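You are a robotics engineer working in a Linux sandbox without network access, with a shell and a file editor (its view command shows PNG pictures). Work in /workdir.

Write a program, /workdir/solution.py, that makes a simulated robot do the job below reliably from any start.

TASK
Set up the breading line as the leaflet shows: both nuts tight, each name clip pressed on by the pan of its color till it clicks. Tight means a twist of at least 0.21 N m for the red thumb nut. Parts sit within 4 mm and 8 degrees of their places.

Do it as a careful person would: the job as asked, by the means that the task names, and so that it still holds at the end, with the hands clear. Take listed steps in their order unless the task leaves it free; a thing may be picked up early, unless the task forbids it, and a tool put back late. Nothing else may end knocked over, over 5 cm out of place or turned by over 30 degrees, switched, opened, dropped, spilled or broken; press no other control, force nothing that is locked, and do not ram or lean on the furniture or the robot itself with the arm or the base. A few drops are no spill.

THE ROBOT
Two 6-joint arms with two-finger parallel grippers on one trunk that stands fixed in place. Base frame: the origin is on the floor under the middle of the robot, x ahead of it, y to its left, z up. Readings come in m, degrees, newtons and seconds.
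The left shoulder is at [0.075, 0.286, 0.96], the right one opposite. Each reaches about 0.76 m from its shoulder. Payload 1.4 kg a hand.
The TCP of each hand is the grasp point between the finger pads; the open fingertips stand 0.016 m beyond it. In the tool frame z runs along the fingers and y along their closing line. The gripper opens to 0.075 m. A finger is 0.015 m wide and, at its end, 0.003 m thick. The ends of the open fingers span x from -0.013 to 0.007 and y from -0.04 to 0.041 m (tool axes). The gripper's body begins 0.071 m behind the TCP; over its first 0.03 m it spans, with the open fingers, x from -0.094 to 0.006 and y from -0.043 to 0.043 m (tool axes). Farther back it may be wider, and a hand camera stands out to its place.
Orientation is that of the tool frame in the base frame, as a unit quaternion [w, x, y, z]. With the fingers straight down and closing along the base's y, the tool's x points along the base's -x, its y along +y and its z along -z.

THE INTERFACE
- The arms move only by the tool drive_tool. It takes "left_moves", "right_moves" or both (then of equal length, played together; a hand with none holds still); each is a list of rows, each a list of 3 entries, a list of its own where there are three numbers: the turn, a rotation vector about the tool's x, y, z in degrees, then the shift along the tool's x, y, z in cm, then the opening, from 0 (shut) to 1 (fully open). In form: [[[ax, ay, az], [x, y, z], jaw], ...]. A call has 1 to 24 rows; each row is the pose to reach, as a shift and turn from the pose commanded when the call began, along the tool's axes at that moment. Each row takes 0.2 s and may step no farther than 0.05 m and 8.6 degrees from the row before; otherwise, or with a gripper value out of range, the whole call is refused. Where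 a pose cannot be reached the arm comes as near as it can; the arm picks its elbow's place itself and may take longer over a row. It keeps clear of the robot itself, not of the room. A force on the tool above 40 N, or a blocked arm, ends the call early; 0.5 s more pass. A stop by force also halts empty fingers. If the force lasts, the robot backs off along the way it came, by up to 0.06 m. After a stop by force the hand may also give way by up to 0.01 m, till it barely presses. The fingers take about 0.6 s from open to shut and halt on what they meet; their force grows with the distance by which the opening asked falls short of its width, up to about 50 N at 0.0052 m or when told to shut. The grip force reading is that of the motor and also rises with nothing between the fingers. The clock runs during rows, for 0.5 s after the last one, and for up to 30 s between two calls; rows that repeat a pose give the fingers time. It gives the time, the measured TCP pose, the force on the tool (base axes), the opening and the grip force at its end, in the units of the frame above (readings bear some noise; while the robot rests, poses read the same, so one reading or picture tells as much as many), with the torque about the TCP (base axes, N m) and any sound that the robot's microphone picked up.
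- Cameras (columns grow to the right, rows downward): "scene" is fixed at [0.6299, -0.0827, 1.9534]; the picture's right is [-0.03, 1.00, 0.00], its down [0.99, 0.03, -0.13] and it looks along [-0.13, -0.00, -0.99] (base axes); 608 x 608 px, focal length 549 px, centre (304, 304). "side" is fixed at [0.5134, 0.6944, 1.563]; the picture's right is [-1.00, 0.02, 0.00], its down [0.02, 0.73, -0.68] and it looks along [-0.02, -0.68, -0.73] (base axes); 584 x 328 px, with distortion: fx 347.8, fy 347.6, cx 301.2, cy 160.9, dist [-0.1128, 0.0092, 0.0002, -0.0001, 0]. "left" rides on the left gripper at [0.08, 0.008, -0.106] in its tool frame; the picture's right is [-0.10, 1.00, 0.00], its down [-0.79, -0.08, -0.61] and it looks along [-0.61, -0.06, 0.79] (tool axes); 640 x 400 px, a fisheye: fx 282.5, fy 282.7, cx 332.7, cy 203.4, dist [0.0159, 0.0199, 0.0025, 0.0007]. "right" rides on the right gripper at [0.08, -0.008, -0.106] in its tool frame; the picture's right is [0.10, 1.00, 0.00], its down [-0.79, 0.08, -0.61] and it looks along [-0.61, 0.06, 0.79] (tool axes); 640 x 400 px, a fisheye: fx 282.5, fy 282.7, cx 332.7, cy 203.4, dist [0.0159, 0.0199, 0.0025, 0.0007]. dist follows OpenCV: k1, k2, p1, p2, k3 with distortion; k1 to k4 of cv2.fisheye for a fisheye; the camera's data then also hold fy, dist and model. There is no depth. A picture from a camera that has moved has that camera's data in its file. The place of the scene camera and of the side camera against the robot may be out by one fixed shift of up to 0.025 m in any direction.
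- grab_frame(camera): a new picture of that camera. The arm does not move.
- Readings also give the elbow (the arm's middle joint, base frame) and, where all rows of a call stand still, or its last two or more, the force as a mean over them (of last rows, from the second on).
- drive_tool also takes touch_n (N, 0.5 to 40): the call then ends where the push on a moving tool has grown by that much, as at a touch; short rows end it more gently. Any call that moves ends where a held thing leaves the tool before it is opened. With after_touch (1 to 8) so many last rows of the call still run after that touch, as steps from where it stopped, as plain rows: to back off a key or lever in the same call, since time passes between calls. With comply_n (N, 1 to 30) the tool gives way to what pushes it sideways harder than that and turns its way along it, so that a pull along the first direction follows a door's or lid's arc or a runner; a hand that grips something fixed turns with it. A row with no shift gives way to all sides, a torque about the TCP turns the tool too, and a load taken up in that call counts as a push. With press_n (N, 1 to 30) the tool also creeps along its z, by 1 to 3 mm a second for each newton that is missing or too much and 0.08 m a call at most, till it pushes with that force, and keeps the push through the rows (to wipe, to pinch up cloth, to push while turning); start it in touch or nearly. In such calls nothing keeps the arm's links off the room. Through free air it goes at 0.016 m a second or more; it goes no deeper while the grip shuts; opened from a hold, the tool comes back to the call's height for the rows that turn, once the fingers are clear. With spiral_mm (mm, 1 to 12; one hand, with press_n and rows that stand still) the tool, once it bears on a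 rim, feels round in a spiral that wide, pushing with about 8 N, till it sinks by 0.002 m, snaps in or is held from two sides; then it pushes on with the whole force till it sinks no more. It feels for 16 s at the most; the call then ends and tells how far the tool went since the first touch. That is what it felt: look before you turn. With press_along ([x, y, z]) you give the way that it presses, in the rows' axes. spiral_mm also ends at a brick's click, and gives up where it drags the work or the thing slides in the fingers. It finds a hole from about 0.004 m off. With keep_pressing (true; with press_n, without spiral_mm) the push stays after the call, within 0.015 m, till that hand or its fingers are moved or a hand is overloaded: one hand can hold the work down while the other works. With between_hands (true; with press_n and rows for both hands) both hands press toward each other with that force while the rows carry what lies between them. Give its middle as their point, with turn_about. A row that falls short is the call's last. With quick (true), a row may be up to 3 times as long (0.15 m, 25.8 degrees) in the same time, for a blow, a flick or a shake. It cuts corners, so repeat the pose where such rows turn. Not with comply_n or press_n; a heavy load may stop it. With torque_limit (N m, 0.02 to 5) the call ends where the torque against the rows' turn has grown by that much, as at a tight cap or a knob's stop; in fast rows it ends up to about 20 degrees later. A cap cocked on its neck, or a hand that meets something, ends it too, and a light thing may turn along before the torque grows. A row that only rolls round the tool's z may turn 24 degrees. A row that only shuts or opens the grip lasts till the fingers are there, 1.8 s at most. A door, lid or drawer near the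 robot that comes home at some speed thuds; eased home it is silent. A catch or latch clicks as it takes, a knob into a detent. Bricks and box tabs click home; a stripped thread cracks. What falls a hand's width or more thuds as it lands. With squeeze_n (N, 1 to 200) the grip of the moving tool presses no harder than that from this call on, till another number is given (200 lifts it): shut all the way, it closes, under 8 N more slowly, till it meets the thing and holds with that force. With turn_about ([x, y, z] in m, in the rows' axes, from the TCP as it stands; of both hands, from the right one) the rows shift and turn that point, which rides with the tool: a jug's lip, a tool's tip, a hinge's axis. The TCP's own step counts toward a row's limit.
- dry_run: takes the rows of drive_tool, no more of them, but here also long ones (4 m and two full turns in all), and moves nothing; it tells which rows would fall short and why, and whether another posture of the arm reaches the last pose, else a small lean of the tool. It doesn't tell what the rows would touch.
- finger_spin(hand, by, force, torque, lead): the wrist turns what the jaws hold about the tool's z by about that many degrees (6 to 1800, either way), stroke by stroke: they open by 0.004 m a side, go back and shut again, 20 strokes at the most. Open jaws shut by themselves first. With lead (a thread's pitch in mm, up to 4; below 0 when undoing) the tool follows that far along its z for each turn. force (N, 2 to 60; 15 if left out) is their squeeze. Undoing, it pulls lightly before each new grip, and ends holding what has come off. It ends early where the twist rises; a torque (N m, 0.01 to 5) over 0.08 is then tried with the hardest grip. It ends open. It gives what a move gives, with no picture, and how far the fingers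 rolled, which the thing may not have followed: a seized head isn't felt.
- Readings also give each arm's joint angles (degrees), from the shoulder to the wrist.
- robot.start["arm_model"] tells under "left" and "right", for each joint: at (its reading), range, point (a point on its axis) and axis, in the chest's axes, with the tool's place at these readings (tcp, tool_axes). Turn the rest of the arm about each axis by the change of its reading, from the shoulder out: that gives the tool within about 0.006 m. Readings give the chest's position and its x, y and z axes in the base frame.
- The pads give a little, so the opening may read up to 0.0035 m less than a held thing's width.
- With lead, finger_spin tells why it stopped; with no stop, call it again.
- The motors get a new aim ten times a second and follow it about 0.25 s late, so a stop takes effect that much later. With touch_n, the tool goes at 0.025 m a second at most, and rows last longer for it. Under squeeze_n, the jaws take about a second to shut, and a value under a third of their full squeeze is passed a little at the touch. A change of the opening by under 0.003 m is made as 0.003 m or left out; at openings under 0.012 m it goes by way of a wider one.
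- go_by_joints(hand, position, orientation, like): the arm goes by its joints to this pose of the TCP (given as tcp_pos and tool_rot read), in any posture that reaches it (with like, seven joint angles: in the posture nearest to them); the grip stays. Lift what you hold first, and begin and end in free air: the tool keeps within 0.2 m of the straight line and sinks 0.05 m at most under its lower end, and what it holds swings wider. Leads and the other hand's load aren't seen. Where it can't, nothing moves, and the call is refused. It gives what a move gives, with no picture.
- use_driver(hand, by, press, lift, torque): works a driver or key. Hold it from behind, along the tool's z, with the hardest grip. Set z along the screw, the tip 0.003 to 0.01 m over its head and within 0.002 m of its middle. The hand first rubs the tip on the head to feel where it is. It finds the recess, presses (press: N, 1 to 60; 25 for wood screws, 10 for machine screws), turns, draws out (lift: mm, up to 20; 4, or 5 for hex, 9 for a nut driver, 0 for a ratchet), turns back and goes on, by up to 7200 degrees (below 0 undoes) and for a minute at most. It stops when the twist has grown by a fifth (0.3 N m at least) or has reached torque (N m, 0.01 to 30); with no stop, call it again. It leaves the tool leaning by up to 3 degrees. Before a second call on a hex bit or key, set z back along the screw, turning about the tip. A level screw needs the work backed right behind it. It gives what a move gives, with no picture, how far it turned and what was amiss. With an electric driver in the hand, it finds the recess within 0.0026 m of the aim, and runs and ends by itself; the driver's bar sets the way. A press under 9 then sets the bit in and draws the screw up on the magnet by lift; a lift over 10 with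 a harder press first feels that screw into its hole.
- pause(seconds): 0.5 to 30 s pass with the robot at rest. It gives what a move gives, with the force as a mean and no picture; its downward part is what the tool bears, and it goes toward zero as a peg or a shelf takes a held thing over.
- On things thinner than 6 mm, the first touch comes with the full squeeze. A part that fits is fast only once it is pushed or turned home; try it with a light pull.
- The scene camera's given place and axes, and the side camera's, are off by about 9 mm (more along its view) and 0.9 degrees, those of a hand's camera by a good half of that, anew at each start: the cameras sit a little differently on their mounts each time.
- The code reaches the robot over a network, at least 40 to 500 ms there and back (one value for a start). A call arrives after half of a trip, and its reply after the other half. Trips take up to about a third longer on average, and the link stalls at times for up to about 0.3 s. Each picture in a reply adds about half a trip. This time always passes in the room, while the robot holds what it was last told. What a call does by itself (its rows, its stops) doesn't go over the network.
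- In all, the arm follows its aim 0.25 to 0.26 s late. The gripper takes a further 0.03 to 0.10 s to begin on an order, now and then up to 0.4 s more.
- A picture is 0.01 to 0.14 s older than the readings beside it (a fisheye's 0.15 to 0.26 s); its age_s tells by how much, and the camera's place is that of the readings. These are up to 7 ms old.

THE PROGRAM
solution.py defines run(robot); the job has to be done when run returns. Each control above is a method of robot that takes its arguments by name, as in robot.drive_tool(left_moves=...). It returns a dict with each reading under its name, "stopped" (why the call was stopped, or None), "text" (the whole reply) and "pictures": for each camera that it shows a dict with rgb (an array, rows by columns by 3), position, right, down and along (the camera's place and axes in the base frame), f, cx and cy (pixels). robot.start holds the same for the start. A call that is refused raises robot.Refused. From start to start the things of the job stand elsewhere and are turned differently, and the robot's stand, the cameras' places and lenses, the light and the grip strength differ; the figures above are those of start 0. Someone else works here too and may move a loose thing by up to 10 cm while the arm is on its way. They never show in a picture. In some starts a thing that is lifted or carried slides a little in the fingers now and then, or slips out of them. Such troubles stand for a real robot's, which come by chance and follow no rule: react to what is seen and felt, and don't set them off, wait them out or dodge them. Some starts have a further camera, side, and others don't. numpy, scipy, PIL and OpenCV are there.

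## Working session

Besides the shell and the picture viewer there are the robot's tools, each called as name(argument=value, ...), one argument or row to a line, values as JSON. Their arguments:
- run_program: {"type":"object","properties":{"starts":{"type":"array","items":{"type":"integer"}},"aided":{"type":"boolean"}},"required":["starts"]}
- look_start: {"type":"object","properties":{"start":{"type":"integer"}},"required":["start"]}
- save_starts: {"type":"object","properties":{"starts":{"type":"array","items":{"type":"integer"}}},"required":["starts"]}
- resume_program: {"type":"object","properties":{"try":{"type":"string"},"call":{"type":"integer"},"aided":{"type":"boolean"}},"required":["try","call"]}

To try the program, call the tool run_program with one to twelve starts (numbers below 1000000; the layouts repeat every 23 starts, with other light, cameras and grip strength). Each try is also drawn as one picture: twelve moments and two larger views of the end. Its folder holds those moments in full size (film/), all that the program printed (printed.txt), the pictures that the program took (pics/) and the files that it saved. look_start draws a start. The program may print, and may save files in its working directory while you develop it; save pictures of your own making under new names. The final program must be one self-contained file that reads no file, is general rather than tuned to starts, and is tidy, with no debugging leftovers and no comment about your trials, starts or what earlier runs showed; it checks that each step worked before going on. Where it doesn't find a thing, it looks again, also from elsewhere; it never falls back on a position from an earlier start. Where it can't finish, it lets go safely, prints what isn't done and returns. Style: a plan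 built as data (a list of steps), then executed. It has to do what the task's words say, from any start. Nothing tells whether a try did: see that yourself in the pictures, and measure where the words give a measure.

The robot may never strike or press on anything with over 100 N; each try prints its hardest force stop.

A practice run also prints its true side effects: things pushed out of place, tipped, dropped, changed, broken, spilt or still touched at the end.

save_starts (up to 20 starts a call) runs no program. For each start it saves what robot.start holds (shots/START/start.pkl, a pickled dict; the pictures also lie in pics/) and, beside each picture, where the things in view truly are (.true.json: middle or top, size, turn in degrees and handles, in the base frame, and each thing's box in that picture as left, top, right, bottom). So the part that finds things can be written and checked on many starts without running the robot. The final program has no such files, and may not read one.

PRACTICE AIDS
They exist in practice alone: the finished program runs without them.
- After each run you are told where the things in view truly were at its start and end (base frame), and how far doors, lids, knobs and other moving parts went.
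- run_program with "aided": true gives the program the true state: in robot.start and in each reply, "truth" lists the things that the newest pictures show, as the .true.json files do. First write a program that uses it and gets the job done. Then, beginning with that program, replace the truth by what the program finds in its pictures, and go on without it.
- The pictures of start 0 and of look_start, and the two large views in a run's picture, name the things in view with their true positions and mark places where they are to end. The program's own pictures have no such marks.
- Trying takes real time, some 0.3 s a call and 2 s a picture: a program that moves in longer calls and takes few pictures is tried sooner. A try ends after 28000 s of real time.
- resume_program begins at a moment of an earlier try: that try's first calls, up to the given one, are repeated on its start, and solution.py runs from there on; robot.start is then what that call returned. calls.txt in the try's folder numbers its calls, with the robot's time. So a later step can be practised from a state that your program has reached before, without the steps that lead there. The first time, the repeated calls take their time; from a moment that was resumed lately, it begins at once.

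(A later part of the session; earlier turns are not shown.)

```bash
cd /workdir; cat src/f_arm.py src/d_view.py
```

```text
# ---------------------------------------------------------------- one arm

# By how many degrees friction holds each joint back; the shoulder's grows with the arm's weight on it.
FRICTION, LOADED_FRICTION = np.array([0.55, 0.95, 0.8, 0.65, 0.75, 0.7]), 1.18
SHOULDER = np.eye(6)[1]
STIFFNESS = np.array([80, 80, 80, 10, 10, 10]) * DEG
LAG_ROWS = np.array([0, 0, 0, 0.65, 0.65, 0.65])
DROOP, MOST_BIAS = np.array([0, -0.3, -0.15, 0, 0, 0]), np.array([1, 2, 2, 3, 2.5, 2])
BLOCKING_FORCE = 12
# What is unknown of an arm: six joint offsets, its foot's shift, and how shoulder and elbow sag.
ARM_DOUBT = np.array([2, 1.5, 1.5, 2, 2, 3.5, 0.015, 0.015, 0.003, 0.7, 0.7])
JOINT_PLAY = np.array([0.15, 0.15, 0.15, 0.3, 0.3, 0.4])
USABLE = JOINT_RANGE + [[3, -3], [3, -3], [17, -3], [2, -2], [3, -3], [2, -2]]
SCATTER = np.array([0.12, 0.25, 0.25, 0.25, 0.15, 0.15])
LOOSE, SNUG = spread(7, 7, 4, 4), spread(1, 2, 1.5, 1.2)
# The most that a row may shift the tool, turn it, and turn a joint.
BRISK, STEADY, GENTLE = (0.03, 5.5, 5.5), (0.01, 3.5, 3.5), (0.004, 2, 2)
PARKED = np.array([-75, 0, 85, 80, 90, 0.0])


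class Trouble(Exception):
    """A step did not go as meant."""


def sag(joints, errors):
    upper = np.sin(joints[..., 1:2] * DEG)
    fore = np.sin((joints[..., 1:2] + joints[..., 2:3] - 14) * DEG)
    return errors[9] * (upper + fore) / 2 * SHOULDER + errors[10] * fore * np.eye(6)[2]


class Arm:
    """Knows where its tool truly is, and moves it in spite of soft, sticking joints."""

    def __init__(self, robot, hand):
        self.robot, self.hand = robot, hand
        self.heard = ""
        self.read(robot.start)
        self.stated_mount = inverse(forward(hand, self.joints)) @ View(robot.start["pictures"][hand]).stated
        self.mount = self.stated_mount
        self.errors, self.error_cov = np.zeros(len(ARM_DOUBT)), np.diag(ARM_DOUBT ** 2)
        self.residual = np.zeros(6)
        self.bias, self.band = DROOP, FRICTION
        self.command, self.jaw = self.joints, FULL_OPENING
        self.load, self.empty_bias = None, DROOP

    def read(self, reply):
        w, x, y, z = reply[self.hand + "_tool_rot"]
        tool = pose(reply[self.hand + "_tcp_pos"], Rotation.from_quat([x, y, z, w]).as_matrix())
        self.joints = self.sharpened(np.delete(reply[self.hand + "_joint angles"], 2), tool)
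        self.opening = reply[self.hand + "_opening"]
        self.reply = reply
        self.heard += str(reply.get("heard", ""))

    def sharpened(self, joints, tool):
        """Rounded joint readings, made finer by the tool's pose that was read with them."""
        weights = 1 / spread(0.06, 0.06, 0.05, 0.05)
        slopes = tool_jacobian(self.hand, joints) * weights[:, None]
        miss = weights * gap(tool, forward(self.hand, joints))
        return joints + np.linalg.solve(slopes.T @ slopes + np.eye(6) / 0.05 ** 2, slopes.T @ miss)

    # Between readings and true poses.

    def modelled(self, joints, errors):
        tool = forward(self.hand, joints + errors[:6] + sag(joints, errors))
        return pose(tool[:3, 3] + errors[6:9], tool[:3, :3])

    def tool_at(self, joints):
        return nudge(self.modelled(joints, self.errors), self.residual)

    @property
    def tool(self):
        return self.tool_at(self.joints)

    def joints_for(self, tools):
        """The readings that put the tool truly at these poses, and the arm's length to spare."""
        tools = np.array(tools)
        tools[..., :3, 3] -= self.residual[:3] + self.errors[6:9]
        tools[..., :3, :3] = turn(-self.residual[3:]) @ tools[..., :3, :3]
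        joints, spare = backward(self.hand, tools)
        joints = joints - self.errors[:6]
        return joints - sag(joints - sag(joints, self.errors), self.errors), spare

    def picture(self):
        """A new picture of the hand's camera, with the joint readings that go with it."""
        view = View(self.robot.grab_frame(camera=self.hand)["pictures"][self.hand])
        self.joints = self.sharpened(self.joints, view.stated @ inverse(self.stated_mount))
        return view

    def camera_belief(self):
        """The camera's likely pose, its covariance, and how the arm's errors move it."""
        camera = self.modelled(self.joints, self.errors) @ self.mount
        slopes = np.array([gap(self.modelled(self.joints, self.errors + 1e-4 * step) @ self.mount, camera)
                           for step in np.eye(len(self.errors))]).T / 1e-4
        play = slopes[:, :6] * JOINT_PLAY
        cov = slopes @ self.error_cov @ slopes.T + play @ play.T + np.diag(spread(0.7, 0.7, 0.1, 0.1) ** 2)
        return camera, cov, slopes

    def learn_camera(self, found, found_cov):
        """Takes in where a picture showed the camera to be."""
        camera, cov, slopes = self.camera_belief()
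        gain = self.error_cov @ slopes.T @ inverse(cov)
        self.errors = self.errors + gain @ gap(found, camera)
        self.error_cov = self.error_cov - gain @ (cov - found_cov) @ gain.T + np.diag((ARM_DOUBT / 60) ** 2)
        self.residual = gap(found @ inverse(self.mount), self.modelled(self.joints, self.errors))

    def find_mount(self):
        """Finds the camera's true place on the hand from the fingers' outline. Gives how well it fits."""
        view, along = self.picture(), self.stated_mount[:3, 2]
        cov = np.diag(spread(3.5, 3.5, 0.4, 0.4) ** 2)
        cov[:3, :3] += np.outer(along, along) * (9 * MM) ** 2
        fingers = Body("fingers", finger_edges(self.opening), np.eye(4), np.zeros(6))
        fit = Fit(view, self.stated_mount, cov, [fingers]).solve(NEAR)
        return fit.camera, fingers.agreement

    # Moving.

    def send(self, commands, hold=0, **options):
        """Plays joint commands as rows, in as many calls as it takes."""
        rows, before = [], self.command
        for command in np.clip(commands, *(JOINT_RANGE + (0.7, -0.7)).T):
            step = gap(forward(self.hand, command), forward(self.hand, before))
            count = int(max(length(step[:3]) / 0.04, length(step[3:]) / DEG / 7)) + 1
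            rows += list(np.linspace(before, command, count + 1)[1:])
            before = command
        rows += [before] * hold
        for first in range(0, len(rows), 24):
            batch, origin = rows[first:first + 24], inverse(forward(self.hand, self.command))
            steps = [origin @ forward(self.hand, row) for row in batch]
            moves = [[(turn_vector(step[:3, :3]) / DEG).tolist(), (step[:3, 3] * 100).tolist(),
                      float(np.clip(self.jaw / FULL_OPENING, 0, 1))] for step in steps]
            self.read(self.robot.drive_tool(**{self.hand + "_moves": moves}, **options))
            self.command = batch[-1]
            if reason := self.reply["stopped"] or ("out of reach" in self.reply["text"] and "out of reach"):
                self.resync()
                raise Trouble(f"the {self.hand} arm was stopped: {reason}")

    def resync(self):
        """Sets the arm's command to where the arm is."""
        tool, self.command = forward(self.hand, self.joints), self.joints
        x, y, z, w = Rotation.from_matrix(tool[:3, :3]).as_quat().tolist()
        self.read(self.robot.go_by_joints(hand=self.hand, position=tool[:3, 3].tolist(), orientation=[w, x, y, z]))

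    def paced(self, path, pace):
        """Readings for each row along a path from here, eased in and out."""
        path = np.vstack([self.joints, np.clip(path, *USABLE.T)])
        path = np.vstack([np.linspace(a, b, int(np.abs(b - a).max() / 10) + 2)[:-1] for a, b in zip(path, path[1:])]
                         + [path[-1]])
        steps = np.array([tool_jacobian(self.hand, a) @ (b - a) for a, b in zip(path, path[1:])])
        sizes = np.c_[length(steps[:, :3]), length(steps[:, 3:]) / DEG, np.abs(np.diff(path, axis=0)).max(1)]
        along = np.r_[0, np.cumsum((sizes / pace).max(1) + 1e-9)]
        rows = np.arange(int(along[-1]) + 3)
        done = np.cumsum(np.minimum(np.minimum(rows, rows[::-1]) + 1, 3))
        return np.array([np.interp(done / done[-1] * along[-1], along, column) for column in path.T]).T

    def commands_for(self, rows):
        """Commands for rows of readings, each joint leading by as much as friction and lag hold it back."""
        rest, heading, rests, headings = self.joints, np.zeros(6), [], []
        for joints in rows:
            moving = np.abs(joints - rest) > 0.05
            heading, rest = np.where(moving, np.sign(joints - rest), heading), np.where(moving, joints, rest)
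            rests.append(rest)
            headings.append(heading)
        rests = np.vstack([self.joints, rests, rest])
        headings = np.vstack([headings, heading, heading])
        speeds = np.gradient(rests, axis=0)
        bands = self.band + LOADED_FRICTION * SHOULDER * np.sin(rests.clip(0) * DEG)
        return rests + self.bias + headings * bands + speeds * LAG_ROWS, rests, heading

    def follow(self, path, pace=GENTLE):
        """Moves along a path, and learns from where the joints come to rest."""
        commands, (start, *_, rest), heading = self.commands_for(self.paced(path, pace))
        self.send([*commands, commands[-1], rest + self.bias])
        stuck = np.abs(self.joints - start) < np.minimum(0.08, 0.4 * np.abs(rest - start))
        short = np.abs(heading) * (rest - self.joints) + 0.2 * FRICTION * heading * stuck
        self.bias = np.clip(self.bias + 0.45 * short, -MOST_BIAS, MOST_BIAS)
        self.band = np.clip(self.band + 0.25 * heading * short, 0.3 * FRICTION, 1.7 * FRICTION)

    def bear(self, path, force=(0, 0, 0), pace=GENTLE, **options):
        """Moves in touch with something, and leaves the joints bearing on it with a force."""
        commands, rests, _ = self.commands_for(self.paced(path, pace))
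        self.send(commands + [self.effort(force, joints) for joints in rests], hold=1, **options)

    def effort(self, force, joints):
        """How far the commands must lead for the tool to bear with a force."""
        return force @ tool_jacobian(self.hand, joints)[:3] / DEG / STIFFNESS

    def lean(self, joints, force, rows):
        """Lets a force build up against what holds the tool at these readings."""
        self.send(np.linspace(self.command, joints + self.bias + self.effort(force, joints), rows + 1)[1:], hold=1)

    def relax(self, rows=3):
        self.lean(self.joints, 0 * EZ, rows)

    def straight(self, start, end):
        """The readings along a straight line between two true poses."""
        way = gap(end, start)
        count = int(max(length(way[:3]) / 0.01, length(way[3:]) / DEG / 5)) + 1
        return np.clip(self.joints_for([nudge(start, way * k / count) for k in range(count + 1)])[0], *USABLE.T)

    def swing(self, joints):
        self.follow([joints], BRISK)

    def line(self, tool, pace=GENTLE):
        self.follow(self.straight(self.tool, tool)[1:], pace)

    def slope(self):
        """The tool's shift for each metre that the shoulder alone raises it."""
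        way = tool_jacobian(self.hand, self.joints)[:3, 1]
        return way / way[2]

    def dip(self, depth, push=0):
        """Lowers the tool by the shoulder alone. With the other joints stuck, it keeps exactly to its slope."""
        self.bear([self.joints - SHOULDER * depth / tool_jacobian(self.hand, self.joints)[2, 1]], -push * EZ)

    def scale(self, tolerance):
        """The matrix that measures a miss in tolerances, at the foot of the part in hand if there is one.
        A miss along the shoulder's slope counts as height alone."""
        shear = np.eye(6)
        if self.load:
            shear[:3, 3:] = np.cross(self.tool[:3, :3] @ self.load.in_hand[:3, 3], np.eye(3))
        shear[:2] -= np.outer(self.slope()[:2], shear[2])
        return shear / tolerance[:, None]

    def settle(self, tool, tolerance=SNUG, tries=8):
        """Moves to a true pose and corrects, with the joints best fit for it, till it is within tolerance."""
        if length(gap(tool, self.tool) / LOOSE) > 1:
            self.line(tool)
        scale = self.scale(tolerance)
        for _ in range(tries):
            miss = scale @ gap(tool, self.tool)
            if length(miss) < 1:
                break
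            slopes, choices = scale @ tool_jacobian(self.hand, self.joints), []
            for used in list(itertools.product((0, 1), repeat=6))[1:]:
                step = np.linalg.solve((slopes * used).T @ (slopes * used) + 0.01 * np.eye(6), (slopes * used).T @ miss)
                choices.append((length(miss - slopes @ step) ** 2 + 0.5 * np.sum((slopes * used * SCATTER) ** 2), step))
            step = min(choices, key=lambda choice: choice[0])[1]
            self.follow([self.joints + step])
            if self.reply[self.hand + "_ft_force"][2] > BLOCKING_FORCE:
                raise Trouble(f"something is in the way of the {self.hand} hand")

    def grip(self, opening, **options):
        self.jaw = opening
        self.send([self.command], hold=1, **options)


# ---------------------------------------------------------------- pictures and fitting shapes to them

EDGE_CONTRAST = 3.0
NEAR, NEAR_AND_FAR = (1,), (1, 3)


class View:
    """One picture with its camera's lens and stated pose."""

    def __init__(self, picture):
        self.rgb = np.ascontiguousarray(picture["rgb"])
        u, _, vt = np.linalg.svd(np.array([picture["right"], picture["down"], picture["along"]]).T)
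        self.stated = pose(picture["position"], u @ vt)
        self.focal = np.array([picture["f"], picture.get("fy", picture["f"])])
        self.centre = np.array([picture["cx"], picture["cy"]])
        self.dist = picture.get("dist")
        self.fisheye = picture.get("model") == "fisheye"
        self.smooth = cv2.GaussianBlur(self.rgb.astype(np.float32), (0, 0), 0.6)
        self.usable = np.zeros(self.rgb.shape[:2], np.uint8)
        self.usable[3:-3, 3:-3] = 1
        if self.fisheye:
            lit = (cv2.blur(self.smooth.max(-1), (5, 5)) > 14).astype(np.uint8)
            self.usable &= cv2.erode(lit, np.ones((7, 7), np.uint8))

    def project(self, points):
        """The pixels of points given in the camera's axes."""
        plane, depth = points[..., :2], points[..., 2:]
        if self.fisheye:
            radius = length(plane)[..., None] + 1e-12
            angle = np.arctan2(radius, depth)
            plane = plane / radius * angle * np.polyval([*self.dist[3::-1], 1], np.minimum(angle, 1.6) ** 2)
        else:
            plane = plane / np.maximum(depth, 1e-3)
            if self.dist is not None:
                square = np.minimum((plane ** 2).sum(-1, keepdims=True), 2.0)
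                plane = plane * (1 + square * (self.dist[0] + square * self.dist[1]))
        return self.centre + self.focal * plane

    def shows(self, pixels):
        height, width = self.usable.shape
        column, row = np.clip(pixels + 0.5, 0, (width - 1, height - 1)).astype(int).T
        return self.usable[row, column].T > 0

    def sample(self, pixels):
        pixels = pixels.astype(np.float32)
        return cv2.remap(self.smooth, pixels[..., 0], pixels[..., 1], cv2.INTER_CUBIC,
                         borderMode=cv2.BORDER_REPLICATE)

    def from_above(self, camera, grid):
        """The picture's colours at a grid of points, and where it shows them."""
        points = apply(inverse(camera), grid)
        pixels = self.project(points)
        return self.sample(pixels), self.shows(pixels) & (points[..., 2] > 0)

    def edge_profiles(self, pixels, normals, reach):
        """Offsets along each normal, and the strength (0 to 1) of an edge across it at each offset."""
        offsets = np.arange(-reach - 1, reach + 1.1, 0.5)
        line = pixels[:, None] + offsets[None, :, None] * normals[:, None]
        along = (normals[:, ::-1] * (1, -1))[:, None]
        colour = sum(self.sample(line + k * along) for k in (-2, -1, 0, 1, 2)) / 5
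        slope = length(colour[:, 4:] - colour[:, :-4]) + length(colour[:, 3:-1] - colour[:, 1:-3])
        contrast = slope / np.sqrt(colour[:, 2:-2].mean(-1).clip(0) + 20)
        return offsets[2:-2], contrast ** 2 / (contrast ** 2 + EDGE_CONTRAST ** 2)


class Body:
    """A shape at a pose, with the doubt about that pose. It may ride on another body or on the camera.
    Rounded edges make a thing look a little smaller or larger than it is; its stretch takes that up."""

    def __init__(self, name, shape, at, spread, carrier=None):
        self.name, self.shape, self.pose, self.carrier = name, shape, at, carrier
        self.stretch, self.cov = np.zeros(3), np.zeros((9, 9))
        self.doubt(spread)
        self.seen = self.matched = 0.0

    def doubt(self, deviations):
        """Sets the doubt about the pose, from standard deviations or a covariance."""
        self.cov[:6], self.cov[:, :6] = 0, 0
        self.cov[:6, :6] = np.diag(deviations ** 2) if deviations.ndim == 1 else deviations

    def move_to(self, at):
        """Sets the pose; the doubt about it turns along."""
        turned = at[:3, :3] @ self.pose[:3, :3].T
        turned = block_diag(turned, turned, np.eye(3))
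        self.pose, self.cov = at, turned @ self.cov @ turned.T

    @property
    def agreement(self):
        return self.matched / max(self.seen, 1e-6)


def spread(shift, height, tilt, yaw):
    """Standard deviations of a pose, from mm and degrees."""
    return np.array([shift * MM, shift * MM, height * MM, tilt * DEG, tilt * DEG, yaw * DEG])


class Fit:
    """Moves a camera and bodies, within their covariances, till the bodies' edges lie on the picture's.
    Screens are further bodies that only hide what lies behind them."""

    def __init__(self, view, camera, camera_cov, bodies, screens=()):
        self.view, self.bodies, self.screens = view, bodies, screens
        self.starts = [camera] + [body.pose for body in bodies]
        names = ["camera"] + [body.name for body in bodies]
        self.carriers = np.array([names.index(body.carrier) if body.carrier in names else -1 for body in bodies])
        self.prior = block_diag(camera_cov, np.zeros((3, 3)), *[body.cov for body in bodies])
        self.prior += 1e-14 * np.eye(len(self.prior))
        self.stiffness = inverse(self.prior)
        self.state = np.zeros(len(self.prior))
        self.cov = self.prior
        self.camera = camera

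    def poses(self, state):
        poses = [nudge(start, step[:6]) for start, step in zip(self.starts, state.reshape(-1, 9))]
        return poses[0], [at if k < 0 else poses[k] @ inverse(self.starts[k]) @ at
                          for k, at in zip(self.carriers, poses[1:])]

    def choose_samples(self):
        """Keeps the edge samples that nothing hides."""
        camera, poses = self.poses(self.state)
        eye, into_camera = camera[:3, 3], inverse(camera)
        edges = [body.shape.edges(apply(inverse(at), eye)) for body, at in zip(self.bodies, poses)]
        owner = np.concatenate([np.full(len(points), k) for k, (points, _) in enumerate(edges)])
        world = np.vstack([apply(at, points) for at, (points, _) in zip(poses, edges)])
        keep = np.flatnonzero(self.view.shows(self.view.project(apply(into_camera, world))))
        for body, at in [*zip(self.bodies, poses), *((body, body.pose) for body in self.screens)]:
            keep = keep[~body.shape.hides(apply(inverse(at), eye), apply(inverse(at), world[keep]))]
        self.owner = owner[keep]
        self.points = np.vstack([points for points, _ in edges])[keep]
        self.steps = np.vstack([steps for _, steps in edges])[keep]

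    def linearise(self, state):
        """The samples' pixels, normals and weights, and how the state moves them along the normals."""
        camera, poses = self.poses(state)
        at = np.array(poses)[self.owner]
        stretches = state.reshape(-1, 9)[1:, 6:] + [body.stretch for body in self.bodies]
        arm = np.einsum("nij,nj->ni", at[:, :3, :3], self.points * (1 + stretches[self.owner]))
        sight = arm + at[:, :3, 3] - camera[:3, 3]
        pixels = self.view.project(sight @ camera[:3, :3])
        slopes = np.stack([self.view.project((sight + 1e-5 * axis) @ camera[:3, :3]) - pixels
                           for axis in np.eye(3)], -1) / 1e-5
        along = np.einsum("nij,njk,nk->ni", slopes, at[:, :3, :3], self.steps)
        normals = unit(along[:, ::-1] * (1, -1))
        push = np.einsum("ni,nij->nj", normals, slopes)
        swell = np.einsum("ni,nij->nj", push, at[:, :3, :3]) * self.points
        jacobian = np.zeros((len(pixels), len(poses) + 1, 9))
        jacobian[np.arange(len(pixels)), self.owner + 1] = np.c_[push, np.cross(arm, push), swell]
        jacobian[:, 0, :6] = -np.c_[push, np.cross(sight, push)]
        for k in set(self.carriers) - {-1}:
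            riding = self.carriers[self.owner] == k
            lever = sight[riding] + camera[:3, 3] - [camera, *poses][k][:3, 3]
            jacobian[riding, k, :6] += np.c_[push[riding], np.cross(lever, push[riding])]
        return pixels, normals, np.minimum(length(along) / 5, 1.0), jacobian.reshape(len(pixels), -1)

    def search(self, width, draws=3000, best=5):
        """The most promising of many states drawn from the prior, with the camera's doubt so many times wider."""
        pixels, normals, weight, jacobian = self.linearise(self.state)
        weight = weight / np.sqrt(np.bincount(self.owner, weight))[self.owner]
        if width > 1:
            weight[self.carriers[self.owner] == 0] *= 1e-3
        random = np.random.default_rng(0)
        pick = random.random(len(weight)) < weight * 500 / weight.sum()
        pixels, normals, jacobian = pixels[pick], normals[pick], jacobian[pick]
        white = random.standard_normal((draws, len(self.state))) * random.uniform(0.3, 1.3, (draws, 1))
        white[:, :6] *= width
        white[:, 6:] /= width
        steps = white @ np.linalg.cholesky(self.prior).T
        shifts = steps @ jacobian.T
        reach = int(np.clip(np.percentile(np.abs(shifts), 99), 6, 70))
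        _, strength = self.view.edge_profiles(pixels, normals, reach)
        blur = 1 + 2 * max(2, reach // 4)
        strength = cv2.blur(cv2.dilate(strength, np.ones((1, blur), np.uint8)), (blur, 1))
        index = np.clip((shifts + reach) * 2 + 0.5, 0, 4 * reach).astype(int)
        return self.state + steps[np.argsort(-strength[np.arange(len(pixels)), index].sum(1))[:best]]

    def settle(self, state, widths):
        """Pulls the samples onto nearby edges, from ever nearer by. Gives the state and its score."""
        for width in widths:
            pixels, normals, weight, jacobian = self.linearise(state)
            offsets, strength = self.view.edge_profiles(pixels, normals, int(2 * width + 2))
            before, middle, after = strength[:, :-2], strength[:, 1:-1], strength[:, 2:]
            peaks = middle * ((middle > before) & (middle >= after))
            places = offsets[1:-1] + 0.25 * ((after - before) / (2 * middle - before - after + 1e-6)).clip(-1, 1)
            for _ in range(3):
                pull = peaks * np.exp(-0.5 * (places / width) ** 2)
                total = pull.sum(1)
                miss = (pull * places).sum(1) / (total + 1e-9)
                trust = weight * total / (total + 0.3) / max(width, 0.8) ** 2
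                normal = (jacobian.T * trust) @ jacobian + self.stiffness
                step = np.linalg.solve(normal, jacobian.T @ (trust * miss) - self.stiffness @ state)
                state = state + step
                places = places - (jacobian @ step)[:, None]
        self.cov, self.weight = inverse(normal), weight
        self.match = (peaks * np.exp(-0.5 * places ** 2)).max(1)
        return state, weight @ self.match - 0.25 * state @ self.stiffness @ state

    def solve(self, searches=()):
        """Does the fit, after searches of some widths, and writes the results to self.camera and the bodies."""
        self.choose_samples()
        if len(self.owner) >= 10:
            tries = [self.settle(self.state, (4, 2.5, 1.5))]
            tries += [self.settle(state, (6, 4, 2.5, 1.5)) for width in searches for state in self.search(width)]
            self.state = max(tries, key=lambda outcome: outcome[1])[0]
            self.choose_samples()
        for body in self.bodies:
            body.seen = body.matched = 0.0
        self.score = 0.0
        if len(self.owner) >= 10:
            self.state, self.score = self.settle(self.state, (2, 1.4, 1.0, 0.8))
            self.camera, poses = self.poses(self.state)
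            for k, (body, at) in enumerate(zip(self.bodies, poses)):
                own, block = self.owner == k, slice(9 * k + 9, 9 * k + 18)
                body.pose, body.cov = at, self.cov[block, block].copy()
                body.stretch = body.stretch + self.state[block][6:]
                body.seen, body.matched = self.weight[own].sum(), self.weight[own] @ self.match[own]
        return self

    def blank_others(self, body):
        """Takes the other bodies' edges out of the picture, so that they lend this one no support."""
        for k, other in enumerate(self.bodies):
            if other is not body and other.seen:
                ends = self.points[self.owner == k, None] + self.steps[self.owner == k, None] * [[-0.5], [0.5]]
                lines = self.view.project(apply(inverse(self.camera) @ other.pose, ends))
                cv2.polylines(self.view.usable, lines.round().astype(np.int32), False, 0, 2)
```

```bash
cd /workdir; cat dev/wrap.py dev/full.py dev/tr.sh dev/drop.py dev/short.py; sed -n 1,80p dev/chain.py; cat dev/mk.py
```

```text
def wrap(d,p=360): return (d+p/2)%p-p/2
import pickle as _pk, time as _t, base64 as _b, zlib as _z, traceback as _tb, os as _os, sys as _sys
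class Rec:
    def __init__(s,robot): s.r=robot; s.start=robot.start; s.Refused=robot.Refused; s.log=[]; s.n=globals().get('CALL0',0); s.truth=None
    def __getattr__(s,n):
        f=getattr(s.r,n)
        def g(**k):
            d=f(**k); s.n+=1
            if d.get('truth'): s.truth=d['truth']
            if n!='grab_frame':
                if d.get('stopped'): say('!! STOP',s.n,d['stopped'][:90])
                snd=[l for l in d['text'].split('\n') if 'sound' in l.lower() or 'heard' in l.lower()]
                if snd: say('!! SND',s.n,snd)
            s.log.append((n,k,d if n=='grab_frame' else {a:b for a,b in d.items() if a!='pictures'})); return d
        return g
    def note(s,*a): s.log.append(('note',a,None))
    def save(s):
        for n,k,d in s.log:
            if n=='grab_frame':
                for p in d['pictures'].values(): p['rgb']=cv2.imencode('.jpg',p['rgb'],[1,96,cv2.IMWRITE_JPEG_SAMPLING_FACTOR,cv2.IMWRITE_JPEG_SAMPLING_FACTOR_444])[1]
        _pk.dump((s.start,s.log),open('log.pkl','wb'))
np.set_printoptions(suppress=True,precision=1,linewidth=200)
def g6(v): return np.r_[v[:3]/MM,v[3:]/DEG]
def ori(yaw=0,pitch=0): return rot_z(yaw)@rot_y(-pitch)@FINGERS_DOWN
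def _draw(fit,sc=2):
    im=cv2.resize((255*(fit.view.rgb/255.)**.8).astype('u1'),None,fx=sc,fy=sc,interpolation=cv2.INTER_CUBIC)
    if len(fit.owner)>=10:
        for p,m in zip(fit.linearise(fit.state)[0],fit.match):
            cv2.circle(im,tuple(int(v) for v in ((p+.5)*sc-.5)*8),5,(0,255,0) if m>0.3 else (255,0,255),-1,cv2.LINE_AA,3)
    return im[::-1,::-1,::-1].copy() if fit.view.fisheye else im[...,::-1]
def _state(world):
    return dict(parts={n:{k:(v.hand if k=='holder' and v else SEATS.index(v) if k=='seat' and v else v) for k,v in vars(p).items() if k not in('shape','kind')} for n,p in world.parts.items()},
        arms={a.hand:{k:(v.name if k=='load' and v else v) for k,v in vars(a).items() if k not in('robot','reply')} for a in world.arms},
        world={k:v for k,v in vars(world).items() if k not in('robot','parts','frame','arms')})
def _restore(world,st):
    arms={a.hand:a for a in world.arms}; vars(world).update(st['world'])
    if 'table' in st: world.table=np.array([[.3,-.5],[.8,.5]])
    for n,d in st['parts'].items():
        p=world.parts[n]; vars(p).update(d); p.holder=arms.get(p.holder); p.seat=None if p.seat is None else SEATS[p.seat]
        if p.cov.shape==(6,6): p.cov=block_diag(p.cov,np.zeros((3,3)))
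    for h,d in st['arms'].items():
        a=arms[h]; vars(a).update(d); a.load=world.parts.get(a.load)
        if globals().get('RESET'): a.band=FRICTION
STATES={}; LOOKS=[]; VERBOSE=False; FOCUS=[None]
def mark(world,name):
    STATES[name]=(world.robot.n,_pk.dumps(_state(world))); print('MARK',name,world.robot.n,flush=True)
_look=World.look
def _look2(self,arm,*a,**k):
    before=_pk.dumps(_state(self)); fit=_look(self,arm,*a,**k); n=self.robot.n
    LOOKS.append((n,arm.hand,before,_pk.dumps(_state(self))))
    _os.makedirs('fit',exist_ok=True); cv2.imwrite(f'fit/{n:04d}.jpg',_draw(fit),[1,75])
    if True:
        f=arm.load or FOCUS[0]
        say('             look',n,g6(gap(fit.camera,fit.starts[0])),'frame %.2f/%d'%(self.frame.agreement,self.frame.seen),f and '%s %.2f/%d'%(f.name,f.agreement,f.seen))
    return fit
World.look=_look2
def guarded(robot,body):
    robot=Rec(robot)
    if 'RESUME' in globals():
        pic=dict(rgb=np.zeros((8,8,3),'u1'),right=EX,down=EY,along=EZ,position=EX,f=1,cx=0,cy=0); robot.start=dict(robot.start,pictures=dict(left=pic,right=pic))
        for h in SIDE:
            for k,v in(('_tool_rot',[1,0,0,0]),('_tcp_pos',[.3,0,1]),('_opening',0)): robot.start.setdefault(h+k,v)
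    world=WORLD[0]=World(robot)
    if 'RESUME' in globals(): _restore(world,_pk.loads(_z.decompress(_b.b64decode(RESUME))))
    try: body(world)
    except Exception: print(_tb.format_exc()[-1200:])
    robot.save(); _pk.dump((STATES,LOOKS),open('states.pkl','wb'))
_follow=Arm.follow
def _follow2(self,path,*a,**k):
    q,b,w=self.joints,self.bias,self.band
    try: _follow(self,path,*a,**k)
    finally: self.robot.note('follow',self.hand,self.robot.n,q,np.array(path)[-1],self.joints,b,w,k.get('free',True))
Arm.follow=_follow2
LOGF=open('trace.txt','w') if 'open' in dir(__builtins__) or True else None
def say(*a): print(*a,file=LOGF,flush=True)
_TN={'frame':'breading frame','white pan':'white breading pan','yellow pan':'yellow breading pan','orange pan':'orange breading pan','guard':'splash guard','bridge':'drip bridge','nut':'red thumb nut','egg clip':'egg name clip','crumbs clip':'crumbs name clip','starch clip':'starch name clip','cup':'fork cup'}
def true_rel(world,part):
    T=world.robot.truth; T=T['things'] if isinstance(T,dict) else T
    if not T: return ''
    n=part.name.rstrip(' 12'); c=[o for o in T if o['name']==_TN.get(n,n)]; f=[o for o in T if o['name']=='breading frame']
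    if not c or not f: return 'unseen'
    o=min(c,key=lambda o:length(np.array(o['centre'][:2])-part.pose[:2,3])); f=f[0]
    F=flat_pose(*f['centre'][:2],f['yaw'])@pose((-0.0275,-0.0015,0))
    if part is world.frame: return 'TRUE %.3f %.3f %.0f'%(*F[:2,3],f['yaw'])
    p=apply(inverse(F),o['centre'])/MM; return 'TRUE(%.0f %.0f z%.0f yaw%.0f tilt%.0f)'%(p[0],p[1],(o['foot_top_z'][0]-TABLE)/MM,wrap(o['yaw']-f['yaw']),o['tilt'])
def clock(world):
    return '%4d %4.0fs'%(world.robot.n,next((d['time_s'] for n,k,d in world.robot.log[::-1] if d and 'time_s' in d),0))
WORLD=[None]
def _trace(name,before=None,after=None):
    f=globals()[name]
    def g(*a,**k):
        w=WORLD[0]
        if before: say(clock(w),name,before(*a))
        r=f(*a,**k)
        try:
            if after: say(clock(w),' ',name,'->',after(r,*a))
        except Exception as e: say('trace error',name,e)
        return r
    globals()[name]=g
def _rel(w,p): 
    at=inverse(w.frame.pose)@p.pose; return '%s (%.1f %.1f z%.1f yaw%.1f tilt%.1f) %.2f/%d %s'%(p.name,*at[:3,3]/MM,yaw_of(at),tilt_of(at),p.agreement,p.seen,true_rel(w,p))
def _gn(kind,g): return 'p%d h%d'%(PITCHES[g%14],g//28)
def _mv(w,p,way,seat=None):
    FOCUS[0]=p; mark(w,'m%d'%w.robot.n,True)
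    return '%s %s %s t%d cost %.1f %s'%(p.name,way.arm.hand,_gn(p.kind,way.grasp),TWISTS[way.twist],way.cost,'seat' if way.spot is None else 'spot %.2f %.2f %.2f'%tuple(way.spot[:3,3]))
def _tw(w,t):
    FOCUS[0]=w.frame; mark(w,'m%d'%w.robot.n,True)
    return '%s %s from %.3f %.3f %.0f to %.3f %.3f %.0f'%(t.arm.hand,_gn(FRAME,t.grasp),*w.frame.pose[:2,3],yaw_of(w.frame.pose),*t.frames[-1][:2,3],yaw_of(t.frames[-1]))
def mark(world,name,quiet=False):
    STATES[name]=(world.robot.n,_pk.dumps(_state(world)))
if 'move' in globals():
    _trace('move',_mv); _trace('tow_frame',_tw,lambda r,w,t:'%.3f %.3f %.1f %.2f %s'%(*w.frame.pose[:2,3],yaw_of(w.frame.pose),w.frame.agreement,true_rel(w,w.frame)))
    _trace('pick',None,lambda r,w,p,way:'open %.1f off %s %.2f/%d'%(way.arm.opening/MM,g6(gap(inverse(p.in_hand),p.kind.grasps[way.grasp])),p.agreement,p.seen))
    _trace('close_in',None,lambda r,w,a,*k:_rel(w,a.load)); _trace('held_fast',None,lambda r,w,a,s:'%s %s'%(r,_rel(w,a.load))); _trace('check_guard',None,lambda r,w:_rel(w,w.parts['guard'])); _trace('look_down_on',None,lambda r,w,*k:' '.join('%s:%.2f/%d:%.0f,%.0f,%.0f'%(p.name[:2],p.agreement,p.seen,length(misfit(w,p,p.seat)[:2])/MM,misfit(w,p,p.seat)[2]/MM,length(misfit(w,p,p.seat)[3:])/DEG) for p in w.seated())); _trace('let_go',lambda w,a,*k:_rel(w,a.load),lambda r,w,*k:_rel(w,FOCUS[0]))
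    _trace('screw_down',lambda w,n:(FOCUS.__setitem__(0,n),mark(w,'m%d'%w.robot.n),n.name)[2],lambda r,w,n:_rel(w,n)); _trace('recover',lambda w:'',lambda r,w:' '.join('%.2f'%p.mark for p in w.loose()))
    _trace('press_home',None,lambda r,a:'%s %s'%(r,a.reply[a.hand+'_ft_force'])); _trace('next_offset',None,lambda r,w,a,s,m:'%s after %s %s'%(r/MM,np.array(m[-1])/MM,true_rel(w,a.load)))
    _print=print
    def print(*a,**k):
        if 'file' not in k: say('!!',*a); _print(WORLD[0].robot.n,*[str(v)[-1200:] if 'Traceback' in str(v) else str(v).split("': ")[-1][:60] for v in a])
        else: _print(*a,**k)

_bear=Arm.bear
def _bear2(self,path,force=(0,0,0),pace=GENTLE,**k):
    _bear(self,path,force,pace,**k)
    if pace is STEADY: say(clock(WORLD[0]),'stroke',self.hand,'T',self.reply[self.hand+'_torque'][2],'o%.1f'%(self.opening/MM),true_rel(WORLD[0],FOCUS[0]))
Arm.bear=_bear2
def _mid(w,p): return '%s (%.0f %.0f z%.0f yaw%.0f tilt%.0f)'%(p.name,*(apply(inverse(w.frame.pose)@p.pose,p.shape.bounds.mean(0))/MM),wrap(yaw_of(p.pose)-yaw_of(w.frame.pose)),tilt_of(p.pose))
def _tmid(world,part):
    T=world.robot.truth or []; n=part.name.rstrip(' 12'); c=[o for o in T if o['name']==_TN.get(n,n)]; f=[o for o in T if o['name']=='breading frame']
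    if not c or not f: return 'unseen'
    o=min(c,key=lambda o:length(np.array(o['centre'][:2])-part.pose[:2,3])); f=f[0]; F=flat_pose(*f['centre'][:2],f['yaw'])@pose((-0.0275,-0.0015,0))
    return 'TRUE(%.0f %.0f z%.0f yaw%.0f tilt%.0f)'%(*(apply(inverse(F),o['centre'])/MM),wrap(o['yaw']-f['yaw']),o['tilt'])
if 'hunt' in globals():
    _trace('hunt',lambda w,p:(FOCUS.__setitem__(0,p),mark(w,'h%d'%w.robot.n),p.name)[2],lambda r,w,p:_mid(w,p)+' '+_tmid(w,p))
    _lay=Part.lay
    def _lay2(self,at): _lay(self,at); say(clock(WORLD[0]),'   lay',_mid(WORLD[0],self))
    Part.lay=_lay2
def body(world):
    first=0 if 'RESUME' not in globals() else 3 if world.seated() else 2
    for k in range(len(PLAN))[first:globals().get('LAST',99)]:
        if not carry_out(world,k): print('NOT DONE',PLAN[k][0]); break
    say(clock(world),'end')
def run(robot): guarded(robot,body)
#!/bin/bash
# tr.sh run_start from to [looks]
f=$(ls -d /workdir/runs/${1%_*}_start${1#*_})/trace.txt
awk -v a=${2:-0} -v b=${3:-99999} -v l=$4 '{ if ($1=="look") n=$2; else if ($1!="!!") n=$1; if (n+0>=a && n+0<=b && (l!="" || $1!="look")) print }' $f | sed -E 's/ +/ /g; s/\[ /[/g; s/ \]/]/g' | cut -c1-150
_co=carry_over; DROPPED=set(); RNG=[None]
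def carry_over(world,arm,goal):
    p=arm.load
    if RNG[0] is None: RNG[0]=np.random.default_rng(int(abs(world.frame.pose[0,3])*1e7))
    if p.name not in DROPPED and goal[2,3]>TABLE+.02:
        DROPPED.add(p.name)
        if RNG[0].random()<DROP.get(p.kind,0):
            f=arm.follow; tool=goal@inverse(p.in_hand)
            def cut(path,pace):
                rows=arm.paced(path,pace); f(rows[:int(len(rows)*RNG[0].uniform(.45,.95))+1],pace)
            arm.follow=cut
            try: travel(world,arm,raised(tool,max(HOVER,height_to_clear(world,arm,tool))+0.015))
            finally: del arm.follow
            p.pose=arm.tool@p.in_hand; say(clock(world),'DROP',_mid(world,p)); arm.grip(arm.opening+.014); arm.grip(0); raise Trouble('dropped '+p.name)
    _co(world,arm,goal)
DROP={PAN:.55,SIFTER:.4,DRAINER:.4,BRIDGE:.4,CLIP:.3,CUP:.5,GUARD:0,NUT:.15}
def screw_down(world,nut):
    say(clock(world),'skip screw',_rel(world,nut)); nut.tight=True
_sits=sits
def sits(world,part,*a):
    t,part.tight=part.tight,False; r=_sits(world,part,*a); part.tight=t; return r
exec(open('/workdir/dev/offline.py').read())
import ev,re
class Run:
    def __init__(s,t):
        s.t=t; d=rundir(t); s.S,L=pickle.load(open(d+'/states.pkl','rb')); s.L={l[0]:l for l in L}; s.trace=open(d+'/trace.txt').read().split('\n')
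        st,log=pickle.load(open(d+'/log.pkl','rb')); log=[l for l in log if l[0]!='note']; n0=len(open(d+'/calls.txt').read().strip().split('\n'))-len(log)
        s.log={n0+1+k:l for k,l in enumerate(log)}
    def picture(s,n):
        p=dict(list(s.log[n][2]['pictures'].values())[0]); p['rgb']=cv2.imdecode(p['rgb'],1); return p
    def truth(s,n):
        last={}
        for k in range(max(min(s.log),n-60),n+1):
            by={}
            for o in (s.log[k][2].get('truth') or []): by.setdefault(o['name'],[]).append(o)
            last.update({a:b for a,b in by.items() if len(b)>=len(last.get(a,[])) or k==n})
        return sum(last.values(),[])
    def true_rel(s,n,name,near):
        T=s.truth(n); org,yaw=ev.errors(T,True); F=flat_pose(*org,yaw)
        return min((inverse(F)@true_pose(o) for o in T if o['name']==tname(name)),key=lambda a:length(a[:3,3]-near))
    def moves(s,pat):
        cur=None
        for l in s.trace:
            m=re.match(r' *(\d+) +\d+s move (.*) (left|right) (p\S+ h\d+ t\S+) cost \S+ (\w+)',l)
            if m: cur=(int(m[1]),m[2],m[4]) if re.search(pat,m[2]) and m[5]=='seat' and m[4].endswith('t0') else None; ci=None
            elif cur and 'close_in ->' in l: ci=ci or int(l.split()[0])
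            elif cur and '!!' in l: cur=None
            elif cur and 'let_go ->' in l: yield cur+(ci,int(l.split()[0])); cur=None
W0=[None]
def world_at(R,n,after=False):
    W=World(Fake(ST0)); _restore(W,pickle.loads(R.L[n][3 if after else 2])); return W
ST0=load(0)
def chain(R,n0,name,n1,released=lambda p:None):
    mine=prev=None; out={}
    for n in sorted(k for k in R.L if n0<k<=n1):
        W=world_at(R,n); p=W.parts[name]; arm=[a for a in W.arms if a.hand==R.L[n][1]][0]; target=None
        if mine is None:
            f=Part(name,p.kind,p.colour); p.cov,p.stretch=f.cov,f.stretch; p.doubt(SURVEYED); target=p
        elif p.holder and not mine.holder:
            T=prev@inverse(p.in_hand); g=min(p.kind.grasps,key=lambda g:np.abs(g-inverse(p.in_hand)).sum()); off=gap(inverse(mine.pose@g)@T,np.eye(4))
            p.in_hand=inverse(g@nudge(np.eye(4),off*(1,0,1,0,1,0))); p.pose=arm.tool@p.in_hand; p.cov,p.stretch=mine.cov,mine.stretch; p.loosen(.6,2); target=p
        elif mine.holder and not p.holder:
            p.cov,p.stretch=mine.cov,mine.stretch; p.pose[2,3]=(W.frame.pose@p.seat.pose)[2,3]+p.seat.thread; p.doubt(spread(2,2,1.5,2.5)); released(p); target=p
        else: p.pose,p.cov,p.stretch,p.in_hand=mine.pose,mine.cov,mine.stretch,mine.in_hand
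        W.robot.next={'pictures':{arm.hand:R.picture(n)}}; fit=W.look(arm,target); mine=p; prev=pickle.loads(R.L[n][3])['parts'][name]['pose']
        at=inverse(W.frame.pose)@p.pose; out[n]=((at[:3,3]-R.true_rel(n,name,at[:3,3])[:3,3])/MM,p.agreement,fit)
    return out
RUNS=['042_start%d'%s for s in(117,120,121,124,126,127,128,131,134)]
def report(pat,runs=RUNS,verbose=True,**k):
    A=[]
    for t in runs:
        R=Run(t)
        for n0,name,g,ci,n1 in R.moves(pat):
            o=chain(R,n0,name,n1,**k); ks=sorted(o); e=[o[ci][0],o[ks[-2]][0],o[n1][0]]; A.append(e)
            if verbose: print(t[-3:],n0,name[:4],g,*['(%4.1f %4.1f %4.1f)'%tuple(v) for v in e],'%.2f %.2f'%(o[ci][1],o[n1][1]),flush=True)
    print('med',np.median(np.array(A)[...,2],0).round(1),'rms',*np.sqrt((np.array(A)**2).mean(0)).round(1),'top',*np.sort(length(np.array(A)[...,:2]),0)[-3:].T.round(1),flush=True)
if __name__=='__main__': report(sys.argv[1])
# usage: mk.py script [try mark]
import sys,glob,pickle,base64,zlib
src=''.join(open(f).read() for f in sorted(glob.glob('/workdir/src/*.py')))
extra=''
if len(sys.argv)>2:
    d=glob.glob(f'/workdir/runs/{sys.argv[2]}*')[0]; S,L=pickle.load(open(d+'/states.pkl','rb')); n,st=S[sys.argv[3]] if not sys.argv[3].isdigit() else [(l[0],l[3]) for l in L if l[0]==int(sys.argv[3])][0]
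    extra=f"CALL0={n}\nRESUME={base64.b64encode(zlib.compress(st))!r}\n"; print('resume',d.split('/')[-1],'call',n)
open('/workdir/solution.py','w').write(src+'\n'+extra+open('/workdir/dev/wrap.py').read()+open(sys.argv[1]).read())
compile(open('/workdir/solution.py').read(),'s','exec')
```

```bash
cd /workdir; dev/tr.sh 045_145 0 420 | cut -c1-140 | head -70; echo; dev/tr.sh 045_143 0 60 l
```

```text
 24 95s look_down_on -> 
 24 95s move nut 1 left p0 h3 t0 cost 5.3 spot 0.42 0.44 0.74
 33 130s pick -> open 26.1 off [-0.1 0.1 -1.2 -0.3 0. -0.] 0.77/36
 37 139s close_in -> nut 1 (-417.0 -164.8 z9.7 yaw134.0 tilt0.3) 0.76/36 TRUE(-414 -165 z10 yaw136 tilt1)
 38 142s let_go nut 1 (-417.0 -164.8 z9.7 yaw134.0 tilt0.3) 0.76/36 TRUE(-414 -164 z0 yaw136 tilt1)
 42 147s let_go -> nut 1 (-417.8 -163.1 z-1.3 yaw133.9 tilt0.2) 0.77/59 TRUE(-414 -163 z0 yaw136 tilt0)
 42 147s move egg clip right p28 h0 t0 cost 5.7 spot 0.44 -0.44 0.74
 55 179s pick -> open 19.1 off [0.6 0. 0.8 0.2 -0.5 -0.1] 0.73/42
 60 192s close_in -> egg clip (468.6 -159.5 z11.7 yaw119.0 tilt0.3) 0.78/43 TRUE(468 -161 z12 yaw-61 tilt0)
 61 196s let_go egg clip (468.6 -159.5 z11.7 yaw119.0 tilt0.3) 0.78/43 TRUE(466 -165 z0 yaw-61 tilt0)
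 65 201s let_go -> egg clip (467.4 -163.8 z-0.3 yaw119.1 tilt0.2) 0.86/65 TRUE(466 -165 z0 yaw-61 tilt0)
 65 201s move crumbs clip right p0 h0 t0 cost 5.3 spot 0.37 -0.51 0.74
 75 224s pick -> open 19.0 off [0.3 0. 1.2 0.1 0.5 -0.1] 0.83/41
 80 236s close_in -> crumbs clip (538.8 -234.8 z12.1 yaw29.3 tilt0.1) 0.84/43 TRUE(538 -233 z10 yaw-151 tilt1)
 81 238s let_go crumbs clip (538.8 -234.8 z12.1 yaw29.3 tilt0.1) 0.84/43 TRUE(540 -236 z0 yaw-151 tilt2)
 85 244s let_go -> crumbs clip (540.6 -237.4 z0.9 yaw29.0 tilt0.2) 0.89/83 TRUE(540 -236 z0 yaw-151 tilt0)
 85 244s move starch clip left p20 h0 t0 cost 5.5 spot 0.51 0.26 0.74
 99 277s pick -> open 19.1 off [-0.6 0.1 -0.4 -0.3 -0.2 0.4] 0.79/47
 103 288s close_in -> starch clip (-233.0 -79.8 z10.1 yaw-150.9 tilt0.6) 0.82/48 TRUE(-231 -79 z11 yaw30 tilt0)
 104 290s let_go starch clip (-233.0 -79.8 z10.1 yaw-150.9 tilt0.6) 0.82/48 TRUE(-233 -80 z0 yaw30 tilt1)
 108 296s let_go -> starch clip (-234.8 -80.8 z-0.9 yaw-150.6 tilt0.4) 0.79/77 TRUE(-233 -80 z0 yaw30 tilt0)
 108 296s move guard left p28 h2 t0 cost 8.7 spot 0.60 0.17 0.80
 119 320s pick -> open 3.4 off [-1.5 0.5 -0.4 0. 0.5 -0.1] 0.72/165
 125 335s close_in -> guard (-141.0 -0.1 z69.8 yaw90.0 tilt0.8) 0.67/164 TRUE(-145 -2 z66 yaw90 tilt2)
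 126 337s let_go guard (-141.0 -0.1 z69.8 yaw90.0 tilt0.8) 0.67/164 TRUE(-145 -3 z58 yaw90 tilt1)
 130 343s let_go -> guard (-141.3 -1.4 z57.8 yaw90.0 tilt0.1) 0.61/196 TRUE(-145 -4 z58 yaw90 tilt0)
 130 343s tow_frame right p35 h12 from 0.597 0.030 -89 to 0.447 0.031 -88
 166 424s tow_frame -> 0.460 0.025 -89.6 0.63 TRUE 0.468 0.024 -90
 166 424s tow_frame right p10 h4 from 0.460 0.025 -90 to 0.432 0.020 -90
 188 471s tow_frame -> 0.435 0.018 -91.1 0.80 TRUE 0.442 0.016 -92
 193 492s look_down_on -> 
 193 492s check_guard -> guard (-133.2 22.4 z58.3 yaw86.9 tilt0.0) 0.64/176 TRUE(-135 23 z58 yaw87 tilt0)
 193 492s move guard left p28 h1 t0 cost 3.7 seat
 205 522s pick -> open 3.4 off [-1. 0.4 1.7 0.1 0.9 -0.2] 0.69/166
 216 548s close_in -> guard (0.4 97.5 z79.0 yaw-0.1 tilt7.6) 0.72/164 TRUE(-4 94 z76 yaw0 tilt7)
 220 554s next_offset -> [3. 0.] after [0. 0. 15.6] TRUE(-2 95 z73 yaw0 tilt7)
 234 578s close_in -> guard (3.5 97.5 z78.1 yaw-0.0 tilt7.4) 0.73/164 TRUE(-1 95 z75 yaw0 tilt7)
 237 582s let_go guard (3.8 96.9 z66.4 yaw-0.0 tilt6.8) 0.71/164 TRUE(0 96 z65 yaw0 tilt6)
 241 588s let_go -> guard (0.4 97.8 z58.7 yaw0.2 tilt0.4) 0.69/181 TRUE(0 100 z58 yaw0 tilt0)
 241 588s move nut 1 left p28 h7 t0 cost 0.7 seat
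 250 611s pick -> open 26.1 off [0. 0.4 0.5 -0.1 -0.2 0.] 0.63/34
 259 630s close_in -> nut 1 (-110.0 98.9 z79.7 yaw89.9 tilt0.6) 0.70/34 TRUE(-112 100 z80 yaw90 tilt1)
 262 634s next_offset -> [2. 0.5] after [0. 0. 11.7] TRUE(-112 99 z76 yaw90 tilt1)
 271 649s close_in -> nut 1 (-108.1 99.4 z81.9 yaw90.0 tilt0.5) 0.73/33 TRUE(-110 100 z82 yaw90 tilt1)
 280 662s held_fast -> True nut 1 (-108.7 98.1 z71.3 yaw89.8 tilt0.4) 0.71/34 TRUE(-110 99 z71 yaw90 tilt0)
 280 662s let_go nut 1 (-108.7 98.1 z71.3 yaw89.8 tilt0.4) 0.71/34 TRUE(-110 99 z71 yaw90 tilt0)
 284 667s let_go -> nut 1 (-108.7 98.1 z71.1 yaw90.0 tilt0.3) 0.75/61 TRUE(-110 99 z71 yaw89 tilt0)
 284 667s move nut 2 right p10 h6 t0 cost 12.2 spot 0.46 -0.53 0.74
!! Trouble in 'set the thumb nuts on the studs': the nut 2 is not where it was expected
 289 686s recover 
 294 699s lay nut 2 (242 20 z8 yaw91 tilt0)
 295 699s hunt nut 2
 298 713s look_down_on -> gu:0.78/139:0,1,1 nu:0.87/20:1,8,1
 298 713s lay nut 2 (242 21 z8 yaw91 tilt0)
 298 713s hunt -> nut 2 (242 21 z8 yaw91 tilt0) TRUE(242 20 z8 yaw114 tilt0)
 299 722s recover -> 0.83 0.83 0.74 0.89 0.79 0.87 0.80 0.86 0.43 0.66 0.78 0.77
!! Trouble in 'set the thumb nuts on the studs': the nut 2 cannot be reached
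 299 722s recover 
 300 722s recover -> 0.83 0.83 0.73 0.89 0.79 0.87 0.80 0.86 0.35 0.66 0.78 0.77
!! Trouble in 'set the thumb nuts on the studs': the nut 2 cannot be reached
 300 722s recover 
 301 722s recover -> 0.83 0.83 0.74 0.89 0.79 0.87 0.80 0.86 0.35 0.66 0.79 0.77
!! Trouble in 'set the thumb nuts on the studs': the nut 2 cannot be reached
 301 722s recover 
 302 722s recover -> 0.83 0.83 0.73 0.89 0.79 0.87 0.80 0.86 0.36 0.66 0.78 0.77
!! Trouble in 'set the thumb nuts on the studs': the nut 2 cannot be reached
 302 722s recover 
 303 722s recover -> 0.83 0.83 0.74 0.89 0.79 0.87 0.80 0.86 0.36 0.66 0.78 0.77
!! Trouble in 'set the thumb nuts on the studs': the nut 2 cannot be reached
 303 722s recover 

 look 11 [-12.1 4.4 -3.1 1.4 -4.5 -1.2] frame 0.55/333 None
 look 13 [3.6 -1.5 -0.7 0.6 -0.3 0.3] frame 0.65/594 None
 look 17 [0.1 1.2 -7.5 1. -5.4 1.3] frame 0.67/338 None
 look 19 [-4.6 0.1 -0.8 -0.6 0.1 -0.2] frame 0.74/460 None
 look 24 [-2.3 -0.8 -1.8 0.3 -0.2 -0.] frame 0.67/415 None
 24 94s look_down_on -> 
 24 94s move guard right p28 h5 t0 cost 27.3 spot 0.49 -0.44 0.74
 look 29 [4. -2.4 -1.9 -0.7 0.2 0.2] frame 0.70/606 guard 0.76/204
 look 33 [-1.1 -2. -0.4 -0.5 0.1 0.1] frame 0.67/596 guard 0.72/166
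 look 37 [-0.5 -1.5 -0.4 -0.3 0.1 0.1] frame 0.68/592 guard 0.74/200
 look 42 [0.6 0.5 -0.9 -0.3 0.1 0.3] frame 0.69/630 guard 0.82/170
 42 150s pick -> open 3.4 off [0. 0.3 0.5 0.1 0.2 0.2] 0.82/170
 look 45 [-2.5 0.2 2.2 0.2 -0.6 -0.3] frame 0.73/282 guard 0.82/167
 look 48 [1.6 0.4 0.3 0.3 -0.6 -0.1] frame 0.73/284 guard 0.83/167
 48 167s close_in -> guard (541.1 -134.2 z10.3 yaw-87.7 tilt0.5) 0.83/167 TRUE(544 -134 z9 yaw-87 tilt1)
 49 170s let_go guard (541.1 -134.2 z10.3 yaw-87.7 tilt0.5) 0.83/167 TRUE(544 -134 z0 yaw-87 tilt0)
 look 53 [1.1 0. 1. 0.2 -0.5 0.1] frame 0.74/294 guard 0.77/193
 53 175s let_go -> guard (543.0 -130.1 z0.3 yaw-87.4 tilt0.3) 0.77/193 TRUE(545 -134 z0 yaw-87 tilt0)
 53 175s tow_frame left p41 h4 from 0.651 0.097 -92 to 0.563 0.080 -94
 look 57 [-3.4 4.6 -2.2 0.3 0.2 -0.2] frame 0.63/888 frame 0.63/888
 look 59 [-1.4 1.9 0. 0.2 0.3 0.1] frame 0.65/889 frame 0.65/889
```

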